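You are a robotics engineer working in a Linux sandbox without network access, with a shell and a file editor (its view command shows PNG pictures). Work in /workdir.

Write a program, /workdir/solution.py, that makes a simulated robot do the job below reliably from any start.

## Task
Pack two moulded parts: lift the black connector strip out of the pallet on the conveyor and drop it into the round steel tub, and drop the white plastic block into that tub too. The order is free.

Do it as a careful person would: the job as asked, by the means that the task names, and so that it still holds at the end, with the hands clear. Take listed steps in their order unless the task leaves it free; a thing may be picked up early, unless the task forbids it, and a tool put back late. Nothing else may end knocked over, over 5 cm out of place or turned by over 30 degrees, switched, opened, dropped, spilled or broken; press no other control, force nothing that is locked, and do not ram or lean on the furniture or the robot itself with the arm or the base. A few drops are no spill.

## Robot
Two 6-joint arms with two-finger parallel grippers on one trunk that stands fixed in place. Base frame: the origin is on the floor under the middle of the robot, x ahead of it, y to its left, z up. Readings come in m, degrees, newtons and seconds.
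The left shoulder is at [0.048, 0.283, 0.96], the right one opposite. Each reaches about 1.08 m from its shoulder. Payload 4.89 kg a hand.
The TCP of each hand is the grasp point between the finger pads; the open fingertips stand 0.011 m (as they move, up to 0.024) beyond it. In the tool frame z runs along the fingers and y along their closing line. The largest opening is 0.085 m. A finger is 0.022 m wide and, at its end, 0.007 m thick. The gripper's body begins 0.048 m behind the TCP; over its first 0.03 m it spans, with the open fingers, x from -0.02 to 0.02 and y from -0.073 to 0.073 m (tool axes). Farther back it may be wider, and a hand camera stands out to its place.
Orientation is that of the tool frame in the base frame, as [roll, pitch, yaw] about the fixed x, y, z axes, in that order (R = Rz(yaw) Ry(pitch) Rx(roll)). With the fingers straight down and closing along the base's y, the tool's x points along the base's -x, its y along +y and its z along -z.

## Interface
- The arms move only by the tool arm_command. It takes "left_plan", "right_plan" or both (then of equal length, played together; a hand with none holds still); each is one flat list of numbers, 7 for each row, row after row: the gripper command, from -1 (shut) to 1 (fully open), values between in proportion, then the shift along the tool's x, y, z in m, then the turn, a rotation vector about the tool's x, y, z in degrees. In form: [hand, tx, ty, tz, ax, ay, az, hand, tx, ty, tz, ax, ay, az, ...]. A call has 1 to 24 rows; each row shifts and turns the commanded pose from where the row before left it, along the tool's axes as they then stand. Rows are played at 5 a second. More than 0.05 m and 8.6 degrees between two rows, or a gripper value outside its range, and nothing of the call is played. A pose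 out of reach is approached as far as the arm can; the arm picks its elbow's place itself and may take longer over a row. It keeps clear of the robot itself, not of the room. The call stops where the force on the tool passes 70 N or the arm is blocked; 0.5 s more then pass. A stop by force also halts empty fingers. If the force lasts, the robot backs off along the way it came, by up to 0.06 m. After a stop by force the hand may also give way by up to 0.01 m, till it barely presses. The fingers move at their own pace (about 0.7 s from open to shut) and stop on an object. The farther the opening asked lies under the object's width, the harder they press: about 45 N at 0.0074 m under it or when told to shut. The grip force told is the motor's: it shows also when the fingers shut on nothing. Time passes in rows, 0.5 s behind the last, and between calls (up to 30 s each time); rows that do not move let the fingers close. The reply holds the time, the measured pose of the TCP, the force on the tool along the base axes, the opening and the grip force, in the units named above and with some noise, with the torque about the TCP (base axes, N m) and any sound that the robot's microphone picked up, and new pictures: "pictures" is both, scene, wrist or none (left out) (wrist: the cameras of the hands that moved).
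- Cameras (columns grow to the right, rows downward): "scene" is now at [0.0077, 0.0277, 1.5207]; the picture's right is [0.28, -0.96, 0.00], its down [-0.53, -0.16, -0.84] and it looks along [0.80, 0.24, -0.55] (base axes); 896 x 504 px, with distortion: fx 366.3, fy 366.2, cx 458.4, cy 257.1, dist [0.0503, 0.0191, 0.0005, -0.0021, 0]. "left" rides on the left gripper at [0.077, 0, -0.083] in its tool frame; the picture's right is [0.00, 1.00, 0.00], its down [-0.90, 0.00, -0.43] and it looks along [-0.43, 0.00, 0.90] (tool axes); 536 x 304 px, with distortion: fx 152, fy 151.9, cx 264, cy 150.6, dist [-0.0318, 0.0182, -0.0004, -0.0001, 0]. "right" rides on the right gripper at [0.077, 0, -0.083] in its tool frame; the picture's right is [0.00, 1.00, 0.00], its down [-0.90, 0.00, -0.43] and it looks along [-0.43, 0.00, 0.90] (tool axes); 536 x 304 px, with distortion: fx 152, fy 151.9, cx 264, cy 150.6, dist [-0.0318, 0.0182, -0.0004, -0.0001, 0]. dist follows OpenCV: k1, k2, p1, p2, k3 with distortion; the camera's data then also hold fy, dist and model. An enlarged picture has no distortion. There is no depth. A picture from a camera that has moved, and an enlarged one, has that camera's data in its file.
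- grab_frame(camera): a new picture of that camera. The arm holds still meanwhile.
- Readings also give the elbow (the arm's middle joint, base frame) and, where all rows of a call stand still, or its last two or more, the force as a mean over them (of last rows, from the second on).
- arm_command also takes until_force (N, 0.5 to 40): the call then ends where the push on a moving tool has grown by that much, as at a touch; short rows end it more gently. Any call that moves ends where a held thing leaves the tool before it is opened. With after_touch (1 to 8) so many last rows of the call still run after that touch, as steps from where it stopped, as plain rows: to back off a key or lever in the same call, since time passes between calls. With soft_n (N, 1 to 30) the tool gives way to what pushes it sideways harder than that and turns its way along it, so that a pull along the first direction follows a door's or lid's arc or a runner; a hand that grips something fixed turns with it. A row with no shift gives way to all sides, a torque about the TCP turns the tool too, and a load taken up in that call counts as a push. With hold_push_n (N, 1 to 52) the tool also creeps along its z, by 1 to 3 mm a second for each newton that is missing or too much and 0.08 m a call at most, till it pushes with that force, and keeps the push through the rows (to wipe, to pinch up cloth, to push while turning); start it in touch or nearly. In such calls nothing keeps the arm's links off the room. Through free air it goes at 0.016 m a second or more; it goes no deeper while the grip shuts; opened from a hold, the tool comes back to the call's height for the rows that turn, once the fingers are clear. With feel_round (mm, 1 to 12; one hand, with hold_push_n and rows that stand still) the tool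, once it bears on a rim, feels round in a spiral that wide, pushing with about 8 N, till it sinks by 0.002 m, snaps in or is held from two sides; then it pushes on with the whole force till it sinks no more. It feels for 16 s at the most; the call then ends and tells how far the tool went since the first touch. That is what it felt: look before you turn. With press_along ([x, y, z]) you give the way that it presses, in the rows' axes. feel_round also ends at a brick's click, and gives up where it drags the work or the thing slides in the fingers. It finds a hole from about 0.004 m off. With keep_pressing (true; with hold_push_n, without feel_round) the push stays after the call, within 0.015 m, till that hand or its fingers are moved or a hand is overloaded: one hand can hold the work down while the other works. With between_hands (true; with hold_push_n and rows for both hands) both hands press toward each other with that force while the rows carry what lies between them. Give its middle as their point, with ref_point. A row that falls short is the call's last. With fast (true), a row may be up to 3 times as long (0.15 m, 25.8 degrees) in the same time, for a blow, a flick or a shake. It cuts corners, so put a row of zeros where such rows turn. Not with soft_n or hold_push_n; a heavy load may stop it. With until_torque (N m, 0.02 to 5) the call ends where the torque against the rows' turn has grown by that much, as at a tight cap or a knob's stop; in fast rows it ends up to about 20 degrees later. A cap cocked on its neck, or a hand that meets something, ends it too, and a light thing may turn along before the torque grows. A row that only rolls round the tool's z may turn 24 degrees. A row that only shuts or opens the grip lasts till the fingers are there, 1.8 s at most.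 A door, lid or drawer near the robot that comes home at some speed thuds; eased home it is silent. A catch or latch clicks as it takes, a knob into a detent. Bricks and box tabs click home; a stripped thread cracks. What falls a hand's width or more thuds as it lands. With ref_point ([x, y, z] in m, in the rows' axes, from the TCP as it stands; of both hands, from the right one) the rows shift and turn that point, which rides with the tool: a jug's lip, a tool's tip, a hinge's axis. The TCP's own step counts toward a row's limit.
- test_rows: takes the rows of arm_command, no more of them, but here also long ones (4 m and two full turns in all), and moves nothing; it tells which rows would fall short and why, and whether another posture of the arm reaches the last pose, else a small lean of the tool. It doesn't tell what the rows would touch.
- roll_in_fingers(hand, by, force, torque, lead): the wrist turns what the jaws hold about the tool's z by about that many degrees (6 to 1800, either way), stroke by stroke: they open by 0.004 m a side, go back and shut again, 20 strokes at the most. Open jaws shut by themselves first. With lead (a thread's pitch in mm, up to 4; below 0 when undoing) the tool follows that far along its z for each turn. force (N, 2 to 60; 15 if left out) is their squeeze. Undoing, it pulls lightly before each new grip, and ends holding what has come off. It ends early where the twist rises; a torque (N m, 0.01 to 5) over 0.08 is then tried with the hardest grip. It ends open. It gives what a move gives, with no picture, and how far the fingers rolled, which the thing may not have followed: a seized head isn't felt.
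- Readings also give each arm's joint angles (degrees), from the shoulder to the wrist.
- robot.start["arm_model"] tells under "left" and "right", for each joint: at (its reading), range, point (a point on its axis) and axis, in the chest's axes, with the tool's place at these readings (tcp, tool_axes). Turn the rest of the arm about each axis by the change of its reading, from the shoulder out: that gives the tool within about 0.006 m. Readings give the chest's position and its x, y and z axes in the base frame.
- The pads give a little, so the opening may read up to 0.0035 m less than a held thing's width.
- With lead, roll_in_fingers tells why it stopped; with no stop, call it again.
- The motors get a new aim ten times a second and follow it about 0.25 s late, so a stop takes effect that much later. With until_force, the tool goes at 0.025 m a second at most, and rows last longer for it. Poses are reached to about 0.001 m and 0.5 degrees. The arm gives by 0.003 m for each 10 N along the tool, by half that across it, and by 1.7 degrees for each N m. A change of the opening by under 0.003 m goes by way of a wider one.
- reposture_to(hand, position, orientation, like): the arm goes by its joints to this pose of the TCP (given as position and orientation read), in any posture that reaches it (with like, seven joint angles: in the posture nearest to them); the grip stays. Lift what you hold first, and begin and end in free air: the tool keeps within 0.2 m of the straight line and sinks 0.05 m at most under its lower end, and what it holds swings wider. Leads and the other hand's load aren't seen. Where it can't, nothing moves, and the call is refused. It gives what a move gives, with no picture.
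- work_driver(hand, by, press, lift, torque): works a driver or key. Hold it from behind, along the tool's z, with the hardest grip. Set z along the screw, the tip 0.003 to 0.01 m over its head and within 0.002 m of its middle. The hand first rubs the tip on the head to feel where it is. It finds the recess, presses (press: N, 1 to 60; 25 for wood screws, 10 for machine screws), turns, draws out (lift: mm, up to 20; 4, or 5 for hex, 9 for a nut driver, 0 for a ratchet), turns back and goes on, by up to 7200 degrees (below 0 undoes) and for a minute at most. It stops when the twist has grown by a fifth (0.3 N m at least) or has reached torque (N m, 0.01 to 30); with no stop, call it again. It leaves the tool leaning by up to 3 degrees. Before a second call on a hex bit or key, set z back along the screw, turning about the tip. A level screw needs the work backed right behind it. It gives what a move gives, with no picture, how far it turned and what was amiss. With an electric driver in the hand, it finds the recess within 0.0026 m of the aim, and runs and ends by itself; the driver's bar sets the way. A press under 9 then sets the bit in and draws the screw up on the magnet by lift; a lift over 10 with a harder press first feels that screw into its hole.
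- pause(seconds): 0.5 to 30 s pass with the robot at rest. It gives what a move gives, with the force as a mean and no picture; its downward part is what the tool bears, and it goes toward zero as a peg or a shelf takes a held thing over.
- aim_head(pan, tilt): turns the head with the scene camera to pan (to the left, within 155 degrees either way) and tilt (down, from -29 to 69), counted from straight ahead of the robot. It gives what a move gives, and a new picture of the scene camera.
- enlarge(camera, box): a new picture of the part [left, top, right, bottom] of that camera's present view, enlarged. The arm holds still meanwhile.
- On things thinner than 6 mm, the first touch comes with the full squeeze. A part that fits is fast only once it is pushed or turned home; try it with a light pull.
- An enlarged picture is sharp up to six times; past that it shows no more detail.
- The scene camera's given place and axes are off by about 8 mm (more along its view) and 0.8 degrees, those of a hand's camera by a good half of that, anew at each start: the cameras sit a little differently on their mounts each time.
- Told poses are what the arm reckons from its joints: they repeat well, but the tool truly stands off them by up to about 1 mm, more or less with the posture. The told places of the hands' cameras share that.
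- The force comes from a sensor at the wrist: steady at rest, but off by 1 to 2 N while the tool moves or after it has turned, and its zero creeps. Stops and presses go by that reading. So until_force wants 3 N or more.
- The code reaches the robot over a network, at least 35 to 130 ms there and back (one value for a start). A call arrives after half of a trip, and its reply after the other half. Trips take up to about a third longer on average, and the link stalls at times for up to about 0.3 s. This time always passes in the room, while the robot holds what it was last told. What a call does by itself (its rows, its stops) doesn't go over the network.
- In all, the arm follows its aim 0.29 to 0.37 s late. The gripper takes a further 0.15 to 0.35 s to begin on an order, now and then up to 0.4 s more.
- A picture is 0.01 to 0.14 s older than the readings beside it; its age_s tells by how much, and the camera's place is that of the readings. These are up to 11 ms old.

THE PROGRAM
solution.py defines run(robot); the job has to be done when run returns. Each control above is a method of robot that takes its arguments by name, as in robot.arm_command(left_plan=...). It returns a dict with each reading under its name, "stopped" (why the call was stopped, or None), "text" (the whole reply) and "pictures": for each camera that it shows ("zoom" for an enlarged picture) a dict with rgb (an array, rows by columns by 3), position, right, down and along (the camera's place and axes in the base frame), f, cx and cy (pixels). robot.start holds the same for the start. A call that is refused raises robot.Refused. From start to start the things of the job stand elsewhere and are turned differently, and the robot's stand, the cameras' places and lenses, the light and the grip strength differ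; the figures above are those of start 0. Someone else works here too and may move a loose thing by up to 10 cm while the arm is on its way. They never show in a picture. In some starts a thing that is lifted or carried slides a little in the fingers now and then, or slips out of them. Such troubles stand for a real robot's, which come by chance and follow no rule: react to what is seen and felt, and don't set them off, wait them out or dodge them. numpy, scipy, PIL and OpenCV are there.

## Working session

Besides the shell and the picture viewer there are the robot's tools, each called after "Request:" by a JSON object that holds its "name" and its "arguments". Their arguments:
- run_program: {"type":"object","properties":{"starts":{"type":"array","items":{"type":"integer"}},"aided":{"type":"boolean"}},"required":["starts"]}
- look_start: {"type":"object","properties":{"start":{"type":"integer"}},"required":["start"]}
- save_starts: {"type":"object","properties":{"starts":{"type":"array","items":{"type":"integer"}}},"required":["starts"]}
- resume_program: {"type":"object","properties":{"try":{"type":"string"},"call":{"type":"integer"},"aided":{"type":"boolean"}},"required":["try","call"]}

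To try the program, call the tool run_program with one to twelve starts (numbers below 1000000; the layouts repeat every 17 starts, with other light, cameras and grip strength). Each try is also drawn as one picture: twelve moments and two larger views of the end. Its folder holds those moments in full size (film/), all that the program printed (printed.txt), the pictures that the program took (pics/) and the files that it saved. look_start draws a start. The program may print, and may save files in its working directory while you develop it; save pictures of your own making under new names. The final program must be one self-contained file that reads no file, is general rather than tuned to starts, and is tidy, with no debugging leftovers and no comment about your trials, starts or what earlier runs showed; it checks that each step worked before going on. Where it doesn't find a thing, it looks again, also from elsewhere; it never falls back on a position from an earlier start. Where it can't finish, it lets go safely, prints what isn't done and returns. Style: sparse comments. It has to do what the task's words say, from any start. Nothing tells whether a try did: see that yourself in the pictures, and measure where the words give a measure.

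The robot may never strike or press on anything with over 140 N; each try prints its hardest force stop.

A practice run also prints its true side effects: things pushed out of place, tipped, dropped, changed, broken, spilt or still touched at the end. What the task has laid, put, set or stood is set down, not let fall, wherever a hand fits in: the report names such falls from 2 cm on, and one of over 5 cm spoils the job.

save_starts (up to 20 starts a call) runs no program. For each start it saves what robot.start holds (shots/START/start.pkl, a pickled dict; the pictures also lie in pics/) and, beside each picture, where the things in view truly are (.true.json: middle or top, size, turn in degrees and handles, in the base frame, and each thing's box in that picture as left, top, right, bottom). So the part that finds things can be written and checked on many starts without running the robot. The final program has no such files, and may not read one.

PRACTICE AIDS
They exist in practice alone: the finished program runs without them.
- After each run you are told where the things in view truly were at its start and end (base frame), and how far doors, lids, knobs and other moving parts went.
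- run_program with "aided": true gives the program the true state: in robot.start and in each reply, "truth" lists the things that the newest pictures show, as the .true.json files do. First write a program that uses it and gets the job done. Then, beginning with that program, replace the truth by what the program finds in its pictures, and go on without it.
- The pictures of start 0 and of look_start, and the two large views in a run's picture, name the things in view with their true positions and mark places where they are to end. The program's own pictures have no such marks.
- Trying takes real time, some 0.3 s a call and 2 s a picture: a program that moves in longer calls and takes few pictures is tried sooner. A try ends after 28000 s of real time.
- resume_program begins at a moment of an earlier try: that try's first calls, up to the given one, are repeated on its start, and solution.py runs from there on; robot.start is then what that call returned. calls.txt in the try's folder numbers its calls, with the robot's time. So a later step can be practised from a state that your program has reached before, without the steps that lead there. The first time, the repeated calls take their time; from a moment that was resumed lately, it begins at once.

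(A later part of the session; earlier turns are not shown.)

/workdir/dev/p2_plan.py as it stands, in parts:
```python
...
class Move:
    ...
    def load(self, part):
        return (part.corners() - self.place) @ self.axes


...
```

```bash
cd /workdir; cat dev/p2_plan.py
```

```text
# ---------------------------------------------------------------- planning

LEANS = [np.zeros(3)] + [np.radians(by) * turn(np.radians(to))[:, 0]
                         for by in (6, 12, 18, 24, 30) for to in range(0, 360, 30)]


def attitude(yaw, lean):
    """Tool axes for a yaw about the vertical followed by a lean (a level rotation vector)."""
    return Rotation.from_rotvec(lean).as_matrix() @ turn(yaw) @ FINGERS_DOWN


def yaw_and_lean(axes):
    normal = np.cross(-UP, axes[:, 2])
    lean = normal / np.sinc(np.arccos(np.clip(-axes[2, 2], -1, 1)) / np.pi)
    upright = Rotation.from_rotvec(-lean).as_matrix() @ axes @ FINGERS_DOWN
    return np.arctan2(upright[1, 0], upright[0, 0]), lean


def fingertip(opening):
    """How far the fingertips stand beyond the TCP."""
    return np.interp(opening, [0.02, 0.0385, 0.059, 0.0725, MAX_OPENING], [0.024, 0.0225, 0.019, 0.0155, 0.011])


def tip_corners(opening):
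    half = opening / 2
    return np.array(list(product((-0.011, 0.011), (-half - 0.007, half + 0.007), (fingertip(opening),))))


def hand_balls(opening):
    """The gripper and its camera as balls (x, y, z, radius) in the tool frame."""
    half, tip = opening / 2, fingertip(opening)
    balls = [(0.085, 0, -0.098, 0.025), (0.055, 0, -0.115, 0.014), (0, 0, -0.1, 0.042), (0, 0, -0.13, 0.05)]
    for s in (-1, 1):
        balls.append((0, s * 0.018, -0.068, 0.022))
        for x in (-0.007, 0.007):
            pad, joint = (x, s * (half + 0.004), tip - 0.004, 0.0045), (x, s * (half + 0.021), tip - 0.046, 0.01)
            balls += [*np.linspace(pad, joint, 5), *np.linspace(joint, (x, s * 0.061, -0.092, 0.012), 5)[1:]]
    return np.array(balls)


def shoulder(side):
    return ARM_BASE * [1, SIDES[side], 1]


def posture(side, places, axes):
    """Elbow-up inverse kinematics for many poses: stretch, last joint's angle and points along the links."""
    sign, base, z = SIDES[side], shoulder(side), axes[:, :, 2]
    wrist = places - TOOL_LENGTH * z
    offset = wrist - base
    radius = np.maximum(np.hypot(offset[:, 0], offset[:, 1]), 2 * WRIST_ASIDE)
    heading = np.arctan2(offset[:, 1], offset[:, 0]) + sign * np.arcsin(WRIST_ASIDE / radius)
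    across = np.stack([-np.sin(heading), np.cos(heading), 0 * heading], -1)
    link = unit(np.cross(z, across))
    knee = wrist - WRIST_LINK * link
    forearm_end = knee + sign * WRIST_ASIDE * across
    stretch = np.linalg.norm(forearm_end - base, axis=-1)
    along = unit(forearm_end - base)
    ahead = np.minimum((stretch ** 2 + UPPER_ARM ** 2 - FOREARM ** 2) / (2 * stretch), UPPER_ARM)[:, None]
    elbow = base + ahead * along + np.sqrt(UPPER_ARM ** 2 - ahead ** 2) * np.cross(along, across)
    twist = np.arctan2(dot(link, axes[:, :, 1]), -dot(link, axes[:, :, 0]))
    links = np.concatenate([np.linspace(elbow, forearm_end, 10, axis=1),
                            np.linspace(forearm_end + sign * 0.03 * across, knee, 5, axis=1),
                            np.linspace(knee - 0.03 * link, wrist, 4, axis=1),
                            np.linspace(wrist - 0.03 * z, wrist + 0.08 * z, 4, axis=1)], axis=1)
    return stretch, twist, links


@dataclass
class Move:
    """A hand pose at a part or at its destination, reached straight down from hover metres above."""
    side: str
    place: np.ndarray
    axes: np.ndarray
    opening: float
    hover: float
    cost: float

    def above(self):
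        return self.place + self.hover * UP

    def load(self, part):
        return (part.corners() - self.place) @ self.axes


class Cell:
    """What is known of the room, and the poses and paths that fit into it."""
    LINK_RADIUS, HAND_MARGIN = 0.062, 0.003

    def __init__(self):
        self.nest = None
        self.tub = None

    def distance(self, points):
        """From points to the nearest fixture or to the tub's wall."""
        nearest = np.full(points.shape[:-1], np.inf)
        if self.nest is not None:
            for low, high in FIXTURES + [*self.nest, 0]:
                out = np.maximum(low - points, points - high)
                gap = np.linalg.norm(np.maximum(out, 0), axis=-1) + np.minimum(out.max(axis=-1), 0)
                nearest = np.minimum(nearest, gap)
        if self.tub is not None:
            radial = np.linalg.norm(points[..., :2] - self.tub, axis=-1) - TUB_FLOOR_RADIUS
            section = np.stack([radial, points[..., 2] - BENCH_Z], -1)
            wall = np.array([TUB_RIM_RADIUS - TUB_FLOOR_RADIUS, TUB_RIM_Z - 0.002 - BENCH_Z])
            foot = np.clip(section @ wall / (wall @ wall), 0, 1)[..., None] * wall
            nearest = np.minimum(nearest, np.linalg.norm(section - foot, axis=-1) - 0.005)
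        return nearest

    def clearance(self, side, places, axes, opening, load=None):
        """Room to spare at each pose; -1 where the arm does not get there."""
        stretch, twist, links = posture(side, places, axes)
        balls = hand_balls(opening)
        if load is not None:
            outline = ((load[:, None] + load[None]) / 2).reshape(-1, 3)
            balls = np.vstack([balls, np.c_[np.unique(outline.round(4), axis=0), np.full(27, 0.002)]])
        points = places[:, None] + np.einsum("nij,kj->nki", axes, balls[:, :3])
        room = np.minimum((self.distance(points) - balls[:, 3] - self.HAND_MARGIN).min(axis=1),
                          self.distance(links).min(axis=1) - self.LINK_RADIUS)
        return np.where((stretch < MAX_STRETCH) & (np.abs(twist) < MAX_TWIST), room, -1.0)

    def cheapest(self, side, places, axes, costs, opening, hovers, load=None, comfort=0.012):
        """The best of the given poses that is free all the way down from its hover; tight ones count as dearer."""
        hovers = np.broadcast_to(hovers, costs.shape)
        stretch, twist, _ = posture(side, places + hovers[:, None] * UP, axes)
        usable = np.flatnonzero((stretch < MAX_STRETCH) & (np.abs(twist) < MAX_TWIST))
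        order = usable[np.argsort(costs[usable])]
        best = None
        for first in range(0, len(order), 100):
            batch = order[first:first + 100]
            if best is not None and costs[batch[0]] > best.cost:
                break
            room = np.full(len(batch), np.inf)
            for share in np.linspace(0, 1, 7):
                free = room >= 0
                if free.any():
                    i = batch[free]
                    raised = places[i] + share * hovers[i, None] * UP
                    room[free] = np.minimum(room[free], self.clearance(side, raised, axes[i], opening, load))
            total = np.where(room >= 0, costs[batch] + 1.5 * np.maximum(comfort - room, 0), np.inf)
            k = np.argmin(total)
            if total[k] < (np.inf if best is None else best.cost):
                best = Move(side, places[batch[k]], axes[batch[k]], opening, hovers[batch[k]], total[k])
        return best

    def viewpoint(self, side, target, load=None):
        """A pose from which the hand's camera looks down at the target, past the fingers."""
        outward = np.arctan2(*(target - shoulder(side))[1::-1])
        spin, lean, ahead, distance = np.array(list(product(
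            np.radians([0, -30, 30]), np.radians([0, 8, 16, 24, 32, 40]), np.radians([5, 15, 25]),
            (0.2, 0.24, 0.28) if target[2] > 0.9 else (0.28, 0.32, 0.36)))).T
        axes = attitude(outward + spin, -lean[:, None] * turn(outward)[:, 1])
        seen_at = CAMERA_PLACE + distance[:, None] * np.c_[-np.sin(ahead), 0 * ahead, np.cos(ahead)]
        places = target - np.einsum("nij,nj->ni", axes, seen_at)
        costs = 0.03 * (lean + ahead) ** 2 + 0.01 * np.abs(spin) + 0.1 * distance + (places[:, 2] < 0.96)
        return self.cheapest(side, places, axes, costs, MAX_OPENING, 0.0, load, comfort=0.05)

    def grasp(self, side, part):
        """Across the part, as near its middle, as upright and as low as there is room for."""
        flip, pitch, roll, along = np.array(list(product(
            (0, np.pi), np.radians(range(-35, 36, 5)), np.radians(range(-12, 13, 3)), (0, -0.14, 0.14, -0.28, 0.28)))).T
        axes = turn(part.yaw + flip) @ Rotation.from_euler("yx", np.c_[pitch, roll]).as_matrix() @ FINGERS_DOWN
        length, width = part.size[:2]
        middles = part.centre + np.outer(along * length, turn(part.yaw)[:, 0])
        costs = (0.02 * np.abs(pitch) + 0.05 * np.abs(roll) + 0.4 * roll ** 2 + 0.05 * np.abs(along)
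                 + 0.001 * np.abs(wrap(part.yaw + flip)))
        options = []
        for spare, extra in ((0.026, 0), (0.014, 0.008)):
            tips = np.vstack([tip_corners(width), tip_corners(width + spare)])
            places = middles - axes[:, :, 2] * (fingertip(width) - 0.008)
            places[:, 2] = part.floor + 0.002 - (axes[:, 2] @ tips.T).min(axis=1)
            options.append(self.cheapest(side, places, axes, costs + extra, width + spare, 0.06))
        return min(filter(None, options), key=lambda move: move.cost, default=None)

    def room_on_bench(self, part):
        corners = part.corners()
        outline = ((corners[:, None] + corners[None]) / 2).reshape(-1, 3)
        low = FREE_BENCH[0] + self.nest
        return min(self.distance(outline).min(), (outline[:, :2] - low).min())

    def slide(self, part):
        """A press on the part's top, and the shift that draws it out to where a hand gets around it."""
        def shifted(shift):
            return replace(part, centre=part.centre + shift)

        room_now = self.room_on_bench(part)
        shifts = [by * turn(np.radians(to))[:, 0] for by in (0.03, 0.055, 0.08) for to in range(0, 360, 30)]
        shifts = [s for s in shifts if all(self.room_on_bench(shifted(s * share)) > min(room_now, 0.01) - 0.003
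                                           for share in (0.25, 0.5, 0.75, 1))]
        shifts.sort(key=lambda s: 0.3 * np.linalg.norm(s) - min(self.room_on_bench(shifted(s)), 0.06))
        yaw, lean = (np.array(values) for values in zip(*product(np.radians(range(0, 360, 15)), LEANS)))
        axes = attitude(yaw, lean)
        tips = axes @ tip_corners(PRESS_OPENING).T
        lowest = np.exp((tips[:, 2].min(axis=1, keepdims=True) - tips[:, 2]) / 0.002)
        places = part.centre - dot(tips, lowest[:, None]) / lowest.sum(axis=1, keepdims=True)
        places[:, 2] = part.centre[2] + part.size[2] / 2 - tips[:, 2].min(axis=1)
        for shift in shifts:
            if any(self.grasp(side, shifted(shift)) for side in SIDES):
                options = []
                for side in SIDES:
                    free = np.all([self.clearance(side, places + share * shift, axes, PRESS_OPENING) >= 0
                                   for share in (0.5, 1)], axis=0)
                    costs = 0.1 * np.linalg.norm(lean[free], axis=1) + 0.001 * np.abs(wrap(yaw[free]))
                    options.append(self.cheapest(side, places[free], axes[free], costs, PRESS_OPENING, 0.05))
                if any(options):
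                    return min(filter(None, options), key=lambda move: move.cost), shift
        return None, None

    def release(self, side, axes_now, load, width, surface):
        """Over the tub's middle, with the part as level and as near the surface below it as the arm allows."""
        shifts = [np.zeros(3)] + [0.012 * turn(np.radians(to))[:, 0] for to in range(0, 360, 60)]
        spins, gaps = np.radians(np.arange(-180, 180, 15)), [0.004, 0.012, 0.02, 0.03]
        lean, spin, shift, gap = (np.array(values)[index.ravel()] for values, index in
                                  zip((LEANS, spins, shifts, gaps), np.indices((len(LEANS), len(spins), 7, 4))))
        axes = attitude(yaw_and_lean(axes_now)[0] + spin, lean)
        middle, lowest = axes @ load.mean(axis=0), (axes[:, 2] @ load.T).min(axis=1)
        places = [*self.tub, 0] + shift - middle
        places[:, 2] = surface + gap - lowest
        fall = gap + middle[:, 2] - lowest
        costs = fall + 0.5 * np.linalg.norm(shift, axis=1) + 0.002 * np.abs(spin) + 0.01 * dot(lean, lean)
        return self.cheapest(side, places, axes, costs, width + 0.012, TUB_RIM_Z + 0.03 - surface - gap, load)

    def direct(self, part, sides, surface):
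        """The best grasp from which the same arm also gets the part into the tub."""
        options = []
        for grasp in filter(None, (self.grasp(side, part) for side in sides)):
            release = self.release(grasp.side, grasp.axes, grasp.load(part), part.size[1], surface)
            if release:
                options.append((grasp.cost + release.cost, grasp))
        return min(options, key=lambda option: option[0], default=(None, None))[1]

    def pass_on(self, side, axes_now, load, part, surface):
        """Where to set the part down on the bench so that the other arm can finish."""
        other = "left" if side == "right" else "right"
        low, high = FREE_BENCH + self.nest + [[0.08], [-0.08]]
        spots = [np.array([x, y, BENCH_Z + part.size[2] / 2])
                 for x in np.arange(low[0], high[0], 0.03) for y in np.arange(low[1], high[1], 0.03)
                 if np.linalg.norm([x, y] - self.tub) > 0.19]
        spots.sort(key=lambda spot: max(np.linalg.norm(spot - shoulder(s)) for s in SIDES))
        heading = axes_now @ (load[4] - load[0])
        for spot, yaw in product(spots[:40], (0, np.pi / 2)):
            axes = turn(yaw - np.arctan2(heading[1], heading[0]) + np.array([0, np.pi])) @ axes_now
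            costs = np.array([0.002 * abs(wrap(yaw_and_lean(a)[0] - yaw_and_lean(axes_now)[0])) for a in axes])
            move = self.cheapest(side, spot - axes @ load.mean(axis=0), axes, costs, part.size[1] + 0.016, 0.05, load)
            laid = Sighting(spot, yaw, part.size, BENCH_Z)
            if move and self.direct(laid, [other], surface):
                return move, laid
        return None, None

    def path(self, side, start, goal, opening, load=None):
        """Poses from start to goal: straight if that is free, else by way of points higher up and nearer the robot."""
        (yaw0, lean0), (yaw1, lean1) = yaw_and_lean(start[1]), yaw_and_lean(goal[1])
        ends = [self.clearance(side, place[None], axes[None], opening, load)[0] for place, axes in (start, goal)]
        spin = wrap(yaw1 - yaw0)
        detours = sorted(product((0, 0.04, 0.08, 0.14, 0.2), (0, 0.04, 0.1, 0.2)), key=sum)
        for comfort, (rise, back), by in product((0.02, 0), detours, (spin, spin - np.copysign(2 * np.pi, spin))):
            knots = np.array([[*start[0], yaw0, *lean0]] * 2 + [[*goal[0], yaw0 + by, *lean1]] * 2)
            for knot in knots[1:3]:
                knot[:2] -= back * unit(knot[:2] - shoulder(side)[:2])
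                knot[2] = max(knot[2], min(start[0][2], goal[0][2]) + rise)
            steps = [knots[:1]]
            for a, b in zip(knots, knots[1:]):
                angle = abs(b[3] - a[3]) + np.linalg.norm(b[4:] - a[4:])
                count = int(np.ceil(max(np.linalg.norm(b[:3] - a[:3]) / 0.015, angle / np.radians(3.5))))
                steps.append(np.linspace(a, b, count + 1)[1:])
            steps = np.vstack(steps)
            places, axes = steps[:, :3], attitude(steps[:, 3], steps[:, 4:])
            from_ends = [np.linalg.norm(places - end[0], axis=1) for end in (start, goal)]
            wanted = np.minimum(comfort, np.minimum(*(room - 0.003 + 0.1 * d for room, d in zip(ends, from_ends))))
            twist = posture(side, places, axes)[1]
            if (self.clearance(side, places, axes, opening, load) >= wanted).all() and \
                    np.abs(np.diff(twist)).max(initial=0) < 1:
                return list(zip(places, axes))[::-2][::-1]
        raise Trouble(f"no free way for the {side} arm")
```

```bash
cd /workdir; cat dev/p3_job.py; cat dev/d_truth.py
```

```text
# ---------------------------------------------------------------- acting

class Body:
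    """The robot's controls, in the base frame."""

    def __init__(self, robot):
        self.robot, self.reading = robot, robot.start
        self.grip = dict.fromkeys(SIDES, 1.0)
        self.head = None

    def pose(self, side):
        angles = self.reading[side + "_orientation"]
        return np.array(self.reading[side + "_position"]), Rotation.from_euler("xyz", angles, degrees=True).as_matrix()

    def opening(self, side):
        return self.reading[side + "_opening"]

    def play(self, side, rows, **options):
        """Plays the rows and tells whether all of them ran."""
        for first in range(0, len(rows), 24):
            plan = [float(value) for row in rows[first:first + 24] for value in (self.grip[side], *row)]
            self.reading = self.robot.arm_command(**{side + "_plan": plan}, **options)
            if self.reading["stopped"]:
                return False
        return True

    def follow(self, side, poses, **options):
        place, axes = self.pose(side)
        rows = []
        for next_place, next_axes in poses:
            rows.append([*(next_place - place) @ axes, *Rotation.from_matrix(axes.T @ next_axes).as_rotvec(True)])
            place, axes = next_place, next_axes
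        return self.play(side, rows, **options) and np.linalg.norm(self.pose(side)[0] - place) < 0.01

    def straight(self, side, place, **options):
        start, axes = self.pose(side)
        count = int(np.linalg.norm(place - start) / 0.015) + 1
        return self.follow(side, [(p, axes) for p in np.linspace(start, place, count + 1)[1:]], **options)

    def set_fingers(self, side, opening):
        grip = 2 * min(opening / MAX_OPENING, 1) - 1
        if abs(grip - self.grip[side]) > 0.05:
            self.grip[side] = grip
            self.play(side, [np.zeros(6)])

    def hand_view(self, side):
        camera = self.robot.grab_frame(camera=side)["pictures"][side]
        place, axes = self.pose(side)
        balls = hand_balls(self.opening(side))[4:]
        return dict(camera, hand=np.c_[place + balls[:, :3] @ axes.T, balls[:, 3]], tool=(place, axes), opening=self.opening(side), side=side)

    def head_view(self, target, half_width):
        if self.head is None:
            self.reading = self.robot.aim_head(pan=0, tilt=35)
            self.head = self.reading["pictures"]["scene"]
        size = np.array(self.head["rgb"].shape[1::-1])
        half = size * min(0.5, half_width * self.head["f"] / np.linalg.norm(target - self.head["position"]) / size[0])
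        middle = np.clip(project(self.head, target), half, size - half)
        box = [int(value) for value in (*(middle - half), *(middle + half))]
        return self.robot.enlarge(camera="scene", box=box)["pictures"]["zoom"]


@dataclass
class Holding:
    part: Part
    seen: Sighting
    grasp: Move


class Job:
    def __init__(self, robot):
        self.body, self.cell = Body(robot), Cell()
        self.held = None
        self.last_seen = {}
        self.packed = {}

    # moving

    def load(self, side):
        return self.held.grasp.load(self.held.seen) if self.held and self.held.grasp.side == side else None

    def check_hold(self):
        if self.held and self.body.opening(self.held.grasp.side) < self.held.seen.size[1] - 0.008:
            held, self.held = self.held, None
            self.last_seen[held.part] = np.array([*self.body.pose(held.grasp.side)[0][:2], BENCH_Z])
            raise Trouble(f"the {held.part.name} slipped out of the fingers")

    def travel(self, side, place, axes):
        poses = self.cell.path(side, self.body.pose(side), (place, axes), self.body.opening(side), self.load(side))
        arrived = self.body.follow(side, poses)
        self.check_hold()
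        if not arrived:
            raise Trouble(f"the {side} arm did not get through: {self.body.reading['stopped']}")

    def park(self, side):
        place = PARK * [1, SIDES[side], 1]
        if np.linalg.norm(self.body.pose(side)[0] - place) > 0.02:
            self.travel(side, place, FINGERS_DOWN)

    def go_above(self, move):
        self.park("left" if move.side == "right" else "right")
        self.travel(move.side, move.above(), move.axes)

    # finding

    def look_at(self, target):
        sides = [self.held.grasp.side] if self.held else SIDES
        moves = list(filter(None, (self.cell.viewpoint(side, target, self.load(side)) for side in sides)))
        if not moves:
            return None
        move = min(moves, key=lambda m: m.cost + 0.02 * np.linalg.norm(m.place - self.body.pose(m.side)[0]))
        self.go_above(move)
        if not self.held:
            self.body.set_fingers(move.side, MAX_OPENING)
        return self.body.hand_view(move.side)

    def glance(self, target, half_width):
        """A picture from the head, with the free arms out of its way."""
        for side in SIDES:
            if self.load(side) is None:
                self.park(side)
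        return self.body.head_view(target, half_width)

    def bench_spots(self, z):
        low, high = FREE_BENCH + self.cell.nest
        return [np.array([(low[0] + high[0]) / 2, y, z]) for y in np.linspace(high[1] - 0.12, low[1] + 0.12, 3)]

    def find_nest(self):
        """The strip in its pallet, which also tells where the fixtures stand."""
        spots = [np.array([0.85, y, NEST_Z]) for y in (0.3, 0.55, 0.05, -0.2)]

        def leads():
            for spot in spots:
                seen = find_strip_on_pallet(self.glance(spot, 0.26), spot, 0.25)
                if seen:
                    self.cell.nest = seen.centre[:2]
                    yield seen.centre
            yield from spots[:3]

        for lead in leads():
            view = self.look_at(lead)
            seen = view and find_strip_on_pallet(view, lead, 0.15)
            if seen:
                self.cell.nest, self.last_seen[STRIP] = seen.centre[:2], seen.centre
                return
            self.cell.nest = None
        raise Trouble("the pallet with the strip was not found")

    def update_tub(self, view, near, radius=0.16):
        found = view and find_tub(view, near, radius)
        if found:
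            self.cell.tub = found.centre[:2]
        return bool(found)

    def locate_tub(self):
        """Looks for the tub and returns the hand's picture of it."""
        spots = self.bench_spots(TUB_RIM_Z)

        def leads():
            if self.cell.tub is not None:
                yield np.array([*self.cell.tub, TUB_RIM_Z])
            seen = find_tub(self.glance(spots[1], 0.5), spots[1], 0.45)
            if seen:
                yield seen.centre
            yield from spots

        for lead in leads():
            view = self.look_at(lead - 0.04 * UP)
            if self.update_tub(view, lead, 0.2):
                return view
        raise Trouble("the tub was not found")

    def locate(self, part):
        spots = self.bench_spots(BENCH_Z)

        def leads():
            if part in self.last_seen:
                yield self.last_seen[part]
            seen = find_part(self.glance(spots[1], 0.5), part, spots[1], 0.45, self.cell)
            if seen:
                yield seen.centre
            yield np.array([*self.cell.tub, BENCH_Z])
            yield np.array([*self.cell.nest, NEST_Z])
            yield from spots

        for lead in leads():
            view = self.look_at(lead)
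            self.update_tub(view, self.cell.tub)
            seen = view and find_part(view, part, lead, 0.2, self.cell)
            if seen:
                self.last_seen[part] = seen.centre
                return seen
        raise Trouble(f"the {part.name} was not found")

    def in_tub(self, seen):
        return np.linalg.norm(seen.centre[:2] - self.cell.tub) < TUB_FLOOR_RADIUS and seen.centre[2] < TUB_RIM_Z

    def surface(self):
        """The height of what the next part comes to lie on in the tub."""
        return TUB_FLOOR_Z + max((part.size[2] for part in self.packed), default=0)

    # handling

    def choose_grasp(self, seen, side=None):
        grasp = side and self.cell.direct(seen, [side], self.surface())
        grasp = grasp or self.cell.direct(seen, SIDES, self.surface())
        options = [grasp] if grasp else filter(None, (self.cell.grasp(s, seen) for s in SIDES))
        return min(options, key=lambda move: move.cost, default=None)

    def pick(self, part, seen):
        grasp = None
        for _ in range(5):
            grasp = self.choose_grasp(seen, grasp and grasp.side)
            if grasp is None:
                raise Trouble(f"no hand gets at the {part.name}")
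            self.go_above(grasp)
            self.body.set_fingers(grasp.side, grasp.opening)
            view = self.body.hand_view(grasp.side)
            before, seen = seen, find_part(view, part, seen.centre, 0.13, self.cell)
            if seen is None:
                raise Trouble(f"the {part.name} is no longer where it was")
            self.last_seen[part] = seen.centre
            if np.linalg.norm(seen.centre - before.centre) < 0.003 and abs(wrap(seen.yaw - before.yaw, np.pi)) < 0.04:
                break
        else:
            raise Trouble(f"the {part.name} could not be made out well enough")

        side = grasp.side
        if self.body.straight(side, grasp.place, until_force=6) and find_part(self.body.hand_view(side), part, seen.centre, 0.01, self.cell):
            self.body.set_fingers(side, 0)
            if abs(self.body.opening(side) - seen.size[1] + 0.001) < 0.005:
                self.held = Holding(part, seen, grasp)
                lifted = self.body.straight(side, grasp.above(), until_force=15)
                self.check_hold()
                if not lifted:
                    raise Trouble(f"the {part.name} does not come free")
                return
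            self.body.set_fingers(side, grasp.opening)
        self.body.straight(side, grasp.above())
        raise Trouble(f"the fingers missed the {part.name}")

    def lower_and_open(self, move, slack):
        """Goes down till the pose or a touch, and lets go unless the touch came more than slack too early."""
        self.body.straight(move.side, move.place, until_force=5)
        down = self.body.pose(move.side)[0][2] - move.place[2] < slack
        try:
            self.check_hold()
            if down:
                self.body.set_fingers(move.side, move.opening)
                self.held = None
        finally:
            self.body.straight(move.side, move.above())
        return down

    def deliver(self):
        """Lets the held part go in the tub, or sets it down for the other arm. Tells which of the two it was."""
        part, seen, side = self.held.part, self.held.seen, self.held.grasp.side
        load = self.load(side)
        for _ in range(6):
            move = self.cell.release(side, self.body.pose(side)[1], load, seen.size[1], self.surface())
            if move is None:
                move, laid = self.cell.pass_on(side, self.held.grasp.axes, load, seen, self.surface())
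                if move is None:
                    raise Trouble("neither arm gets to the tub")
                self.go_above(move)
                self.last_seen[part] = laid.centre
                if self.lower_and_open(move, 0.015):
                    return False
                self.locate_tub()
                continue
            self.go_above(move)
            aimed_at = self.cell.tub
            if not self.update_tub(self.body.hand_view(side), aimed_at):
                self.locate_tub()
            elif np.linalg.norm(self.cell.tub - aimed_at) < 0.004:
                if self.lower_and_open(move, TUB_RIM_Z - 0.025 - self.surface()):
                    self.last_seen[part] = np.array([*self.cell.tub, BENCH_Z])
                    return True
        raise Trouble(f"the {part.name} could not be lowered into the tub")

    def put_back(self):
        """Sets a part that is still held down where it was taken."""
        if self.held:
            grasp = self.held.grasp
            self.go_above(grasp)
            self.lower_and_open(grasp, np.inf)

    def pack(self, part):
        for _ in range(8):
            try:
                self.put_back()
                seen = self.locate(part)
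                if self.in_tub(seen):
                    self.packed[part] = seen
                    return
                self.pick(part, seen)
                self.deliver()
            except Trouble as trouble:
                print(f"{part.name}: {trouble}")

    def run(self):
        try:
            self.find_nest()
            self.locate_tub()
            for part in (BLOCK, STRIP):
                self.pack(part)
        except Trouble as trouble:
            print(trouble)
        self.put_back()
        for side in SIDES:
            self.park(side)
        for part in (BLOCK, STRIP):
            print(f"{part.name}:", "in the tub" if part in self.packed else "NOT in the tub")


def run(robot):
    Job(robot).run()


# dev: truth in place of vision
import pickle
_known = {}
def _note(rep):
    for t in rep.get("truth", []) or []:
        _known[t["name"].split()[-1]] = t
def _sight(t):
    c = np.array(t["centre"]); z0, z1 = t["foot_top_z"]
    size = np.array(t["size"])
    return Sighting(c, np.radians(t["yaw"]), size, NEST_Z if abs(z0 - 0.98) < 0.002 else z0)
_n = [0]
def _log(kind, view, **kw):
    _n[0] += 1
    pickle.dump(dict(kind=kind, view=view, truth=dict(_known), **kw), open(f"v{_n[0]:02d}.pkl", "wb"))
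def find_tub(view, near, radius):
    _log("tub", view, near=near, radius=radius)
    s = _sight(_known["tub"]); s.centre[2] = TUB_RIM_Z; return s
def find_strip_on_pallet(view, near, radius):
    _log("nest", view, near=near, radius=radius)
    return _sight(_known["strip"])
def find_part(view, part, near, radius, cell):
    _log(part.name.split()[-1], view, near=near, radius=radius, nest=cell.nest, tub=cell.tub)
    return _sight(_known[part.name.split()[-1]])
class _Spy:
    def __init__(s, r): s.r = r; s.start = r.start; s.Refused = r.Refused; _note(r.start)
    def __getattr__(s, n):
        def call(**kw):
            rep = getattr(s.r, n)(**kw); _note(rep)
            if n == "arm_command":
                h = "left" if "left_plan" in kw else "right"
                print("  ", rep["clock"], h[0], len(kw[h + "_plan"]) // 7, rep[h + "_position"], rep[h + "_opening"], rep[h + "_ft_force"], (rep["stopped"] or "")[:150], [l for l in rep["text"].split("\n") if "sound" in l or "heard" in l] or "")
            elif rep.get("truth"):
                print("      ", n, [(t["name"][-5:], t["centre"], t["yaw"], t["tilt"]) for t in rep["truth"] if t["name"][-3:] in ("ock", "rip", "tub")])
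            return rep
        return call
def run(robot):
    import sys, io
    sys.stdout = open("log.txt", "w")
    try:
        Job(_Spy(robot)).run()
    finally:
        sys.stdout.flush()
```

```bash
cd /workdir; cat dev/t_vis.py dev/t_cal.py dev/lsv.py dev/base.py dev/t_plan.py; wc dev/vis.py
```

```text
import pickle,glob,sys,time
exec(open('p0_head.py').read()+open('p1_vision.py').read()+open('p2_plan.py').read())
np.set_printoptions(precision=1, suppress=True,linewidth=150,sign=' ')
BT=Face(BLOCK.size,0.5,'holes'); BP=Face(BLOCK.size,0.5); BS=Face((.103,.022,.05),0.5)
ST=Face(STRIP.size,0,'tabs',(0.004,-0.005)); SP=Face(STRIP.size,-1); SS=Face((.088,.015,.03),-1)
for run in sys.argv[1:]:
    M={h:Mount() for h in SIDES}; print('==',run); out=[]
    for f in sorted(glob.glob(run+'/v*.pkl')):
        d=pickle.load(open(f,'rb')); v=d['view']; tag='H'
        if 'tool' in v:
            m=M[v['side']]; m.learn(v,*v['tool'],v['opening']); v['position']=v['position']+v['tool'][1]@m.offset(); tag=v['side'][0]
        k=d['kind']; n={'nest':'strip'}.get(k,k); t=d['truth'][n]; c=np.array(t['centre'])
        if k=='tub':
            p,s=find_tub(v,d['near'],d['radius']); out.append(f"T{tag} {s:.2f} {1000*np.linalg.norm(p-c[:2]):.0f}")
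        else:
            sup=t['foot_top_z'][0]
            r=find_face(v,BT if n=='block' else ST,sup,d['near'],max(d['radius'],0.03)); e=(r.centre-c)[:2]@turn(np.radians(t['yaw']))[:2,:2]*1000
            out.append(f"{n[0].upper()}{tag} {r.score:.2f} ({e[0]:.0f},{e[1]:.0f},{np.degrees(wrap(r.yaw-np.radians(t['yaw']),np.pi)):.0f})")
    print(' | '.join(out),[M[h].offset()*1000 for h in M])
import pickle,glob,sys,time
exec(open('p0_head.py').read()+open('p1_vision.py').read()+open('p2_plan.py').read())
np.set_printoptions(precision=1, suppress=True,linewidth=170,sign=' ')
BT=Face(BLOCK.size,0.5,'holes'); ST=Face(STRIP.size,0,'tabs',(0.004,-0.005))
for run in sys.argv[1:]:
    M={h:Mount() for h in SIDES}; D=[pickle.load(open(f,'rb')) for f in sorted(glob.glob(run+'/v*.pkl'))]
    hist={h:[] for h in SIDES}; last=None
    for d in D:
        v=d['view']
        if 'tool' in v and (last is None or (last!=v['position']).any()) and v['opening']>0.052:
            M[v['side']].learn(v,*v['tool'],v['opening']); last=v['position']; hist[v['side']].append(M[v['side']].offset()*1000)
    for h in SIDES:
        E=[]
        for d in D:
            v=d['view']
            if v.get('side')!=h or d['kind']=='tub': continue
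            n={'nest':'strip'}.get(d['kind'],d['kind']); t=d['truth'][n]; c=np.array(t['centre'])
            if np.linalg.norm(v['position']-c)>0.2: continue
            # true camera offset that puts the part where it is, depth from its apparent size
            F=BT if n=='block' else ST; best=(0,)
            for dz in np.arange(-0.014,0.0141,0.002):
                top=np.array([c[0],c[1],t['foot_top_z'][1]]); ray=(top-v['position'])/(top-v['position'])[2]
                s,p,y=match_face(v,F,top+ray*dz,0.012 if n=='block' else 0.008,np.radians(t['yaw']+np.array([-1,0,1])),0.0007)
                if s>best[0]: best=(s,(top-p)@v['tool'][1]*1000)
            if best[0]>0.4: E.append(n[0]+str(best[1]))
        print(run[-2:],h[0],'fingers first',hist[h][0],'last',hist[h][-1],'| parts',*E)
import sys,glob,pickle
for f in sorted(glob.glob(sys.argv[1]+'/v*.pkl')):
    d=pickle.load(open(f,'rb')); print(f[-7:-4],d['kind'],d['view']['rgb'].shape[1],{k:v['centre'] for k,v in d['truth'].items() if k in('block','tub','strip')})
import numpy as np, cv2, pickle
from scipy.spatial.transform import Rotation as Rot

def rpy(o): return Rot.from_euler('xyz', o, degrees=True).as_matrix()
DOWN = np.diag([-1.0, 1.0, -1.0])
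def rz(d): return Rot.from_euler('z', d, degrees=True).as_matrix()
def ry(d): return Rot.from_euler('y', d, degrees=True).as_matrix()

class H:
    def __init__(s, robot):
        s.r = robot; s.st = robot.start; s.grip = {'left': 1, 'right': 1}; s.n = 0
    def pose(s, h): return np.array(s.st[h + '_position']), rpy(s.st[h + '_orientation'])
    def move(s, h, p, R, grip=None, step=0.04, **kw):
        if grip is not None: s.grip[h] = grip
        p0, R0 = s.pose(h); p = np.array(p, float)
        w = Rot.from_matrix(R0.T @ R).as_rotvec()
        n = int(max(1, np.ceil(np.linalg.norm(p - p0) / step), np.ceil(np.degrees(np.linalg.norm(w)) / 8)))
        rows = []
        for i in range(n):
            Ri = R0 @ Rot.from_rotvec(w * i / n).as_matrix()
            rows.append([s.grip[h], *(Ri.T @ (p - p0) / n), *np.degrees(w / n)])
        for i in range(0, n, 24):
            s.st = s.r.arm_command(**{h + '_plan': [float(v) for r in rows[i:i + 24] for v in r]}, **kw)
        print(h, 'want', p.round(4), 'got', s.st[h + '_position'], s.st[h + '_orientation'], s.st['stopped'], s.st[h + '_joint angles'])
        return s.st
    def save(s, name, rep):
        pickle.dump(dict(rep), open(name + '.pkl', 'wb'))
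    def truth(s, name):
        return [t for t in s.r.start['truth'] if name in t['name']][0]
import json, pickle, time
exec(open('p0_head.py').read()+open('p2_plan.py').read())
np.set_printoptions(precision=3, suppress=True)
def desc(m):
    if m is None: return 'None'
    y,l=yaw_and_lean(m.axes); st,tw,_=posture(m.side,m.place[None],m.axes[None])
    return f'{m.side[0]} z={m.place[2]:.3f} yaw={np.degrees(y):.0f} lean={np.degrees(np.linalg.norm(l)):.0f} ty={np.degrees(np.arcsin(m.axes[2,1])):.0f} c={m.cost:.3f}'
for i in range(17):
    T={t['name'].split()[-1]:t for t in json.load(open(f'../shots/{i}/pics/000_scene.true.json'))['things']}
    s=pickle.load(open(f'../shots/{i}/start.pkl','rb'))
    if i<2:
        for h in SIDES:
            R=Rotation.from_euler('xyz',s[h+'_orientation'],degrees=True).as_matrix()
            st,tw,l=posture(h,np.array([s[h+'_position']]),R[None]); print(np.degrees(tw),l[0,0],s[h+'_elbow'],s[h+'_joint angles'])
    c=Cell(); c.nest=np.array(T['strip']['centre'][:2]); c.tub=np.array(T['tub']['centre'][:2])
    t0=time.time(); out=[]
    for n,fl,su in (('block',BENCH_Z,TUB_FLOOR_Z),('strip',NEST_Z,TUB_FLOOR_Z+.022)):
        p=Sighting(np.array(T[n]['centre']),np.radians(T[n]['yaw']),np.array(T[n]['size']),fl)
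        g=c.direct(p,SIDES,su)
        if g: r=c.release(g.side,g.axes,g.load(p),p.size[1],su); out.append(desc(g)+' -> '+desc(r)); c.path(g.side,(g.above(),g.axes),(r.above(),r.axes),p.size[1],g.load(p))
        else:
            g=c.grasp('right',p); m,l=c.pass_on('right',g.axes,g.load(p),p,su) if g else (None,None); out.append('RELAY '+desc(g)+' -> '+desc(m)+str(l and l.centre))
    print(i,' | '.join(out),'%.1fs'%(time.time()-t0))
  20  188 1227 dev/vis.py
```

```bash
cd /workdir/dev; python lsv.py ../runs/006_start0; cat > sheet.py <<'EOF'
import sys,glob,pickle,numpy as np,cv2
fs=sorted(glob.glob(sys.argv[1]+'/v*.pkl'))
if len(sys.argv)>3: fs=[f for f in fs if int(f[-6:-4]) in map(int,sys.argv[3:])]
ims=[];last=None
for f in fs:
    d=pickle.load(open(f,'rb')); im=np.array(d['view']['rgb'],np.uint8)
    if last is not None and last.shape==im.shape and (last==im).all(): continue
    last=im
    im=cv2.resize(im,(536,304),interpolation=cv2.INTER_AREA)[...,::-1].copy()
    cv2.putText(im,f[-7:-4]+' '+d.get('kind',''),(5,18),0,0.6,(0,0,255),2); ims.append(im)
while len(ims)%3: ims.append(ims[0]*0)
cv2.imwrite(sys.argv[2],np.vstack([np.hstack(ims[i:i+3]) for i in range(0,len(ims),3)]))
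EOF
python sheet.py ../runs/006_start2 /tmp/s2.png; python lsv.py ../runs/006_start2
```

```text
v01 nest 896 {'strip': [0.893, 0.391, 0.987], 'tub': [0.84, 0.108, 0.838], 'block': [0.914, -0.08, 0.811]}
v02 nest 536 {'strip': [0.893, 0.391, 0.987], 'tub': [0.84, 0.108, 0.838], 'block': [0.914, -0.08, 0.811]}
v03 tub 896 {'strip': [0.893, 0.391, 0.987], 'tub': [0.84, 0.108, 0.838], 'block': [0.914, -0.08, 0.811]}
v04 tub 536 {'strip': [0.893, 0.391, 0.987], 'tub': [0.84, 0.108, 0.838], 'block': [0.914, -0.08, 0.811]}
v05 block 896 {'strip': [0.893, 0.391, 0.987], 'tub': [0.84, 0.108, 0.838], 'block': [0.914, -0.08, 0.811]}
v06 tub 536 {'strip': [0.893, 0.391, 0.987], 'tub': [0.84, 0.108, 0.838], 'block': [0.914, -0.08, 0.811]}
v07 block 536 {'strip': [0.893, 0.391, 0.987], 'tub': [0.84, 0.108, 0.838], 'block': [0.914, -0.08, 0.811]}
v08 block 536 {'strip': [0.893, 0.391, 0.987], 'tub': [0.84, 0.108, 0.838], 'block': [0.914, -0.08, 0.811]}
v09 block 536 {'strip': [0.893, 0.391, 0.987], 'tub': [0.84, 0.108, 0.838], 'block': [0.978, -0.083, 0.811]}
v10 tub 536 {'strip': [0.893, 0.391, 0.987], 'tub': [0.84, 0.108, 0.838], 'block': [0.982, -0.08, 0.811]}
v11 block 536 {'strip': [0.893, 0.391, 0.987], 'tub': [0.84, 0.108, 0.838], 'block': [0.982, -0.08, 0.811]}
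v12 block 536 {'strip': [0.893, 0.391, 0.987], 'tub': [0.84, 0.108, 0.838], 'block': [0.982, -0.08, 0.811]}
v13 block 536 {'strip': [0.893, 0.391, 0.987], 'tub': [0.84, 0.108, 0.838], 'block': [0.982, -0.08, 0.811]}
v14 tub 536 {'strip': [0.893, 0.391, 0.987], 'tub': [0.84, 0.108, 0.838], 'block': [0.84, 0.108, 0.928]}
v15 tub 536 {'strip': [0.893, 0.391, 0.987], 'tub': [0.84, 0.108, 0.838], 'block': [0.84, 0.109, 0.815]}
v16 block 536 {'strip': [0.893, 0.391, 0.987], 'tub': [0.84, 0.108, 0.838], 'block': [0.84, 0.109, 0.815]}
v17 tub 536 {'strip': [0.893, 0.391, 0.987], 'tub': [0.84, 0.108, 0.838], 'block': [0.84, 0.109, 0.815]}
v18 strip 536 {'strip': [0.893, 0.391, 0.987], 'tub': [0.84, 0.108, 0.838], 'block': [0.84, 0.109, 0.815]}
v19 strip 536 {'strip': [0.893, 0.391, 0.987], 'tub': [0.84, 0.108, 0.838], 'block': [0.84, 0.109, 0.815]}
v20 strip 536 {'strip': [0.893, 0.391, 0.987], 'tub': [0.84, 0.108, 0.838], 'block': [0.84, 0.109, 0.815]}
v21 tub 536 {'strip': [0.839, 0.107, 0.913], 'tub': [0.84, 0.108, 0.838], 'block': [0.84, 0.109, 0.815]}
v22 tub 536 {'strip': [0.839, 0.108, 0.833], 'tub': [0.84, 0.108, 0.838], 'block': [0.84, 0.109, 0.815]}
v23 strip 536 {'strip': [0.839, 0.108, 0.833], 'tub': [0.84, 0.108, 0.838], 'block': [0.84, 0.109, 0.815]}
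v01 nest 896 {'strip': [0.842, 0.191, 0.987], 'tub': [0.72, -0.132, 0.838], 'block': [0.728, -0.321, 0.811]}
v02 nest 536 {'strip': [0.842, 0.191, 0.987], 'tub': [0.72, -0.132, 0.838], 'block': [0.728, -0.321, 0.811]}
v03 tub 896 {'strip': [0.842, 0.191, 0.987], 'tub': [0.72, -0.132, 0.838], 'block': [0.728, -0.321, 0.811]}
v04 tub 536 {'strip': [0.842, 0.191, 0.987], 'tub': [0.72, -0.132, 0.838], 'block': [0.728, -0.321, 0.811]}
v05 block 896 {'strip': [0.842, 0.191, 0.987], 'tub': [0.72, -0.132, 0.838], 'block': [0.728, -0.321, 0.811]}
v06 tub 536 {'strip': [0.842, 0.191, 0.987], 'tub': [0.72, -0.132, 0.838], 'block': [0.728, -0.321, 0.811]}
v07 block 536 {'strip': [0.842, 0.191, 0.987], 'tub': [0.72, -0.132, 0.838], 'block': [0.728, -0.321, 0.811]}
v08 block 536 {'strip': [0.842, 0.191, 0.987], 'tub': [0.72, -0.132, 0.838], 'block': [0.667, -0.297, 0.811]}
v09 block 536 {'strip': [0.842, 0.191, 0.987], 'tub': [0.72, -0.132, 0.838], 'block': [0.667, -0.297, 0.811]}
v10 block 536 {'strip': [0.842, 0.191, 0.987], 'tub': [0.72, -0.132, 0.838], 'block': [0.667, -0.297, 0.811]}
v11 tub 536 {'strip': [0.842, 0.191, 0.987], 'tub': [0.72, -0.132, 0.838], 'block': [0.721, -0.132, 0.912]}
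v12 tub 536 {'strip': [0.842, 0.191, 0.987], 'tub': [0.72, -0.132, 0.838], 'block': [0.72, -0.132, 0.815]}
v13 block 536 {'strip': [0.842, 0.191, 0.987], 'tub': [0.72, -0.132, 0.838], 'block': [0.72, -0.132, 0.815]}
v14 tub 536 {'strip': [0.842, 0.191, 0.987], 'tub': [0.72, -0.132, 0.838], 'block': [0.72, -0.132, 0.815]}
v15 strip 536 {'strip': [0.842, 0.191, 0.987], 'tub': [0.72, -0.132, 0.838], 'block': [0.72, -0.132, 0.815]}
v16 strip 536 {'strip': [0.842, 0.191, 0.987], 'tub': [0.72, -0.132, 0.838], 'block': [0.72, -0.132, 0.815]}
v17 strip 536 {'strip': [0.842, 0.191, 0.987], 'tub': [0.72, -0.132, 0.838], 'block': [0.72, -0.132, 0.815]}
v18 tub 536 {'strip': [0.72, -0.132, 0.91], 'tub': [0.72, -0.132, 0.838], 'block': [0.72, -0.132, 0.815]}
v19 tub 536 {'strip': [0.72, -0.132, 0.833], 'tub': [0.72, -0.132, 0.838], 'block': [0.72, -0.132, 0.815]}
v20 strip 536 {'strip': [0.72, -0.132, 0.833], 'tub': [0.72, -0.132, 0.838], 'block': [0.72, -0.132, 0.815]}
```

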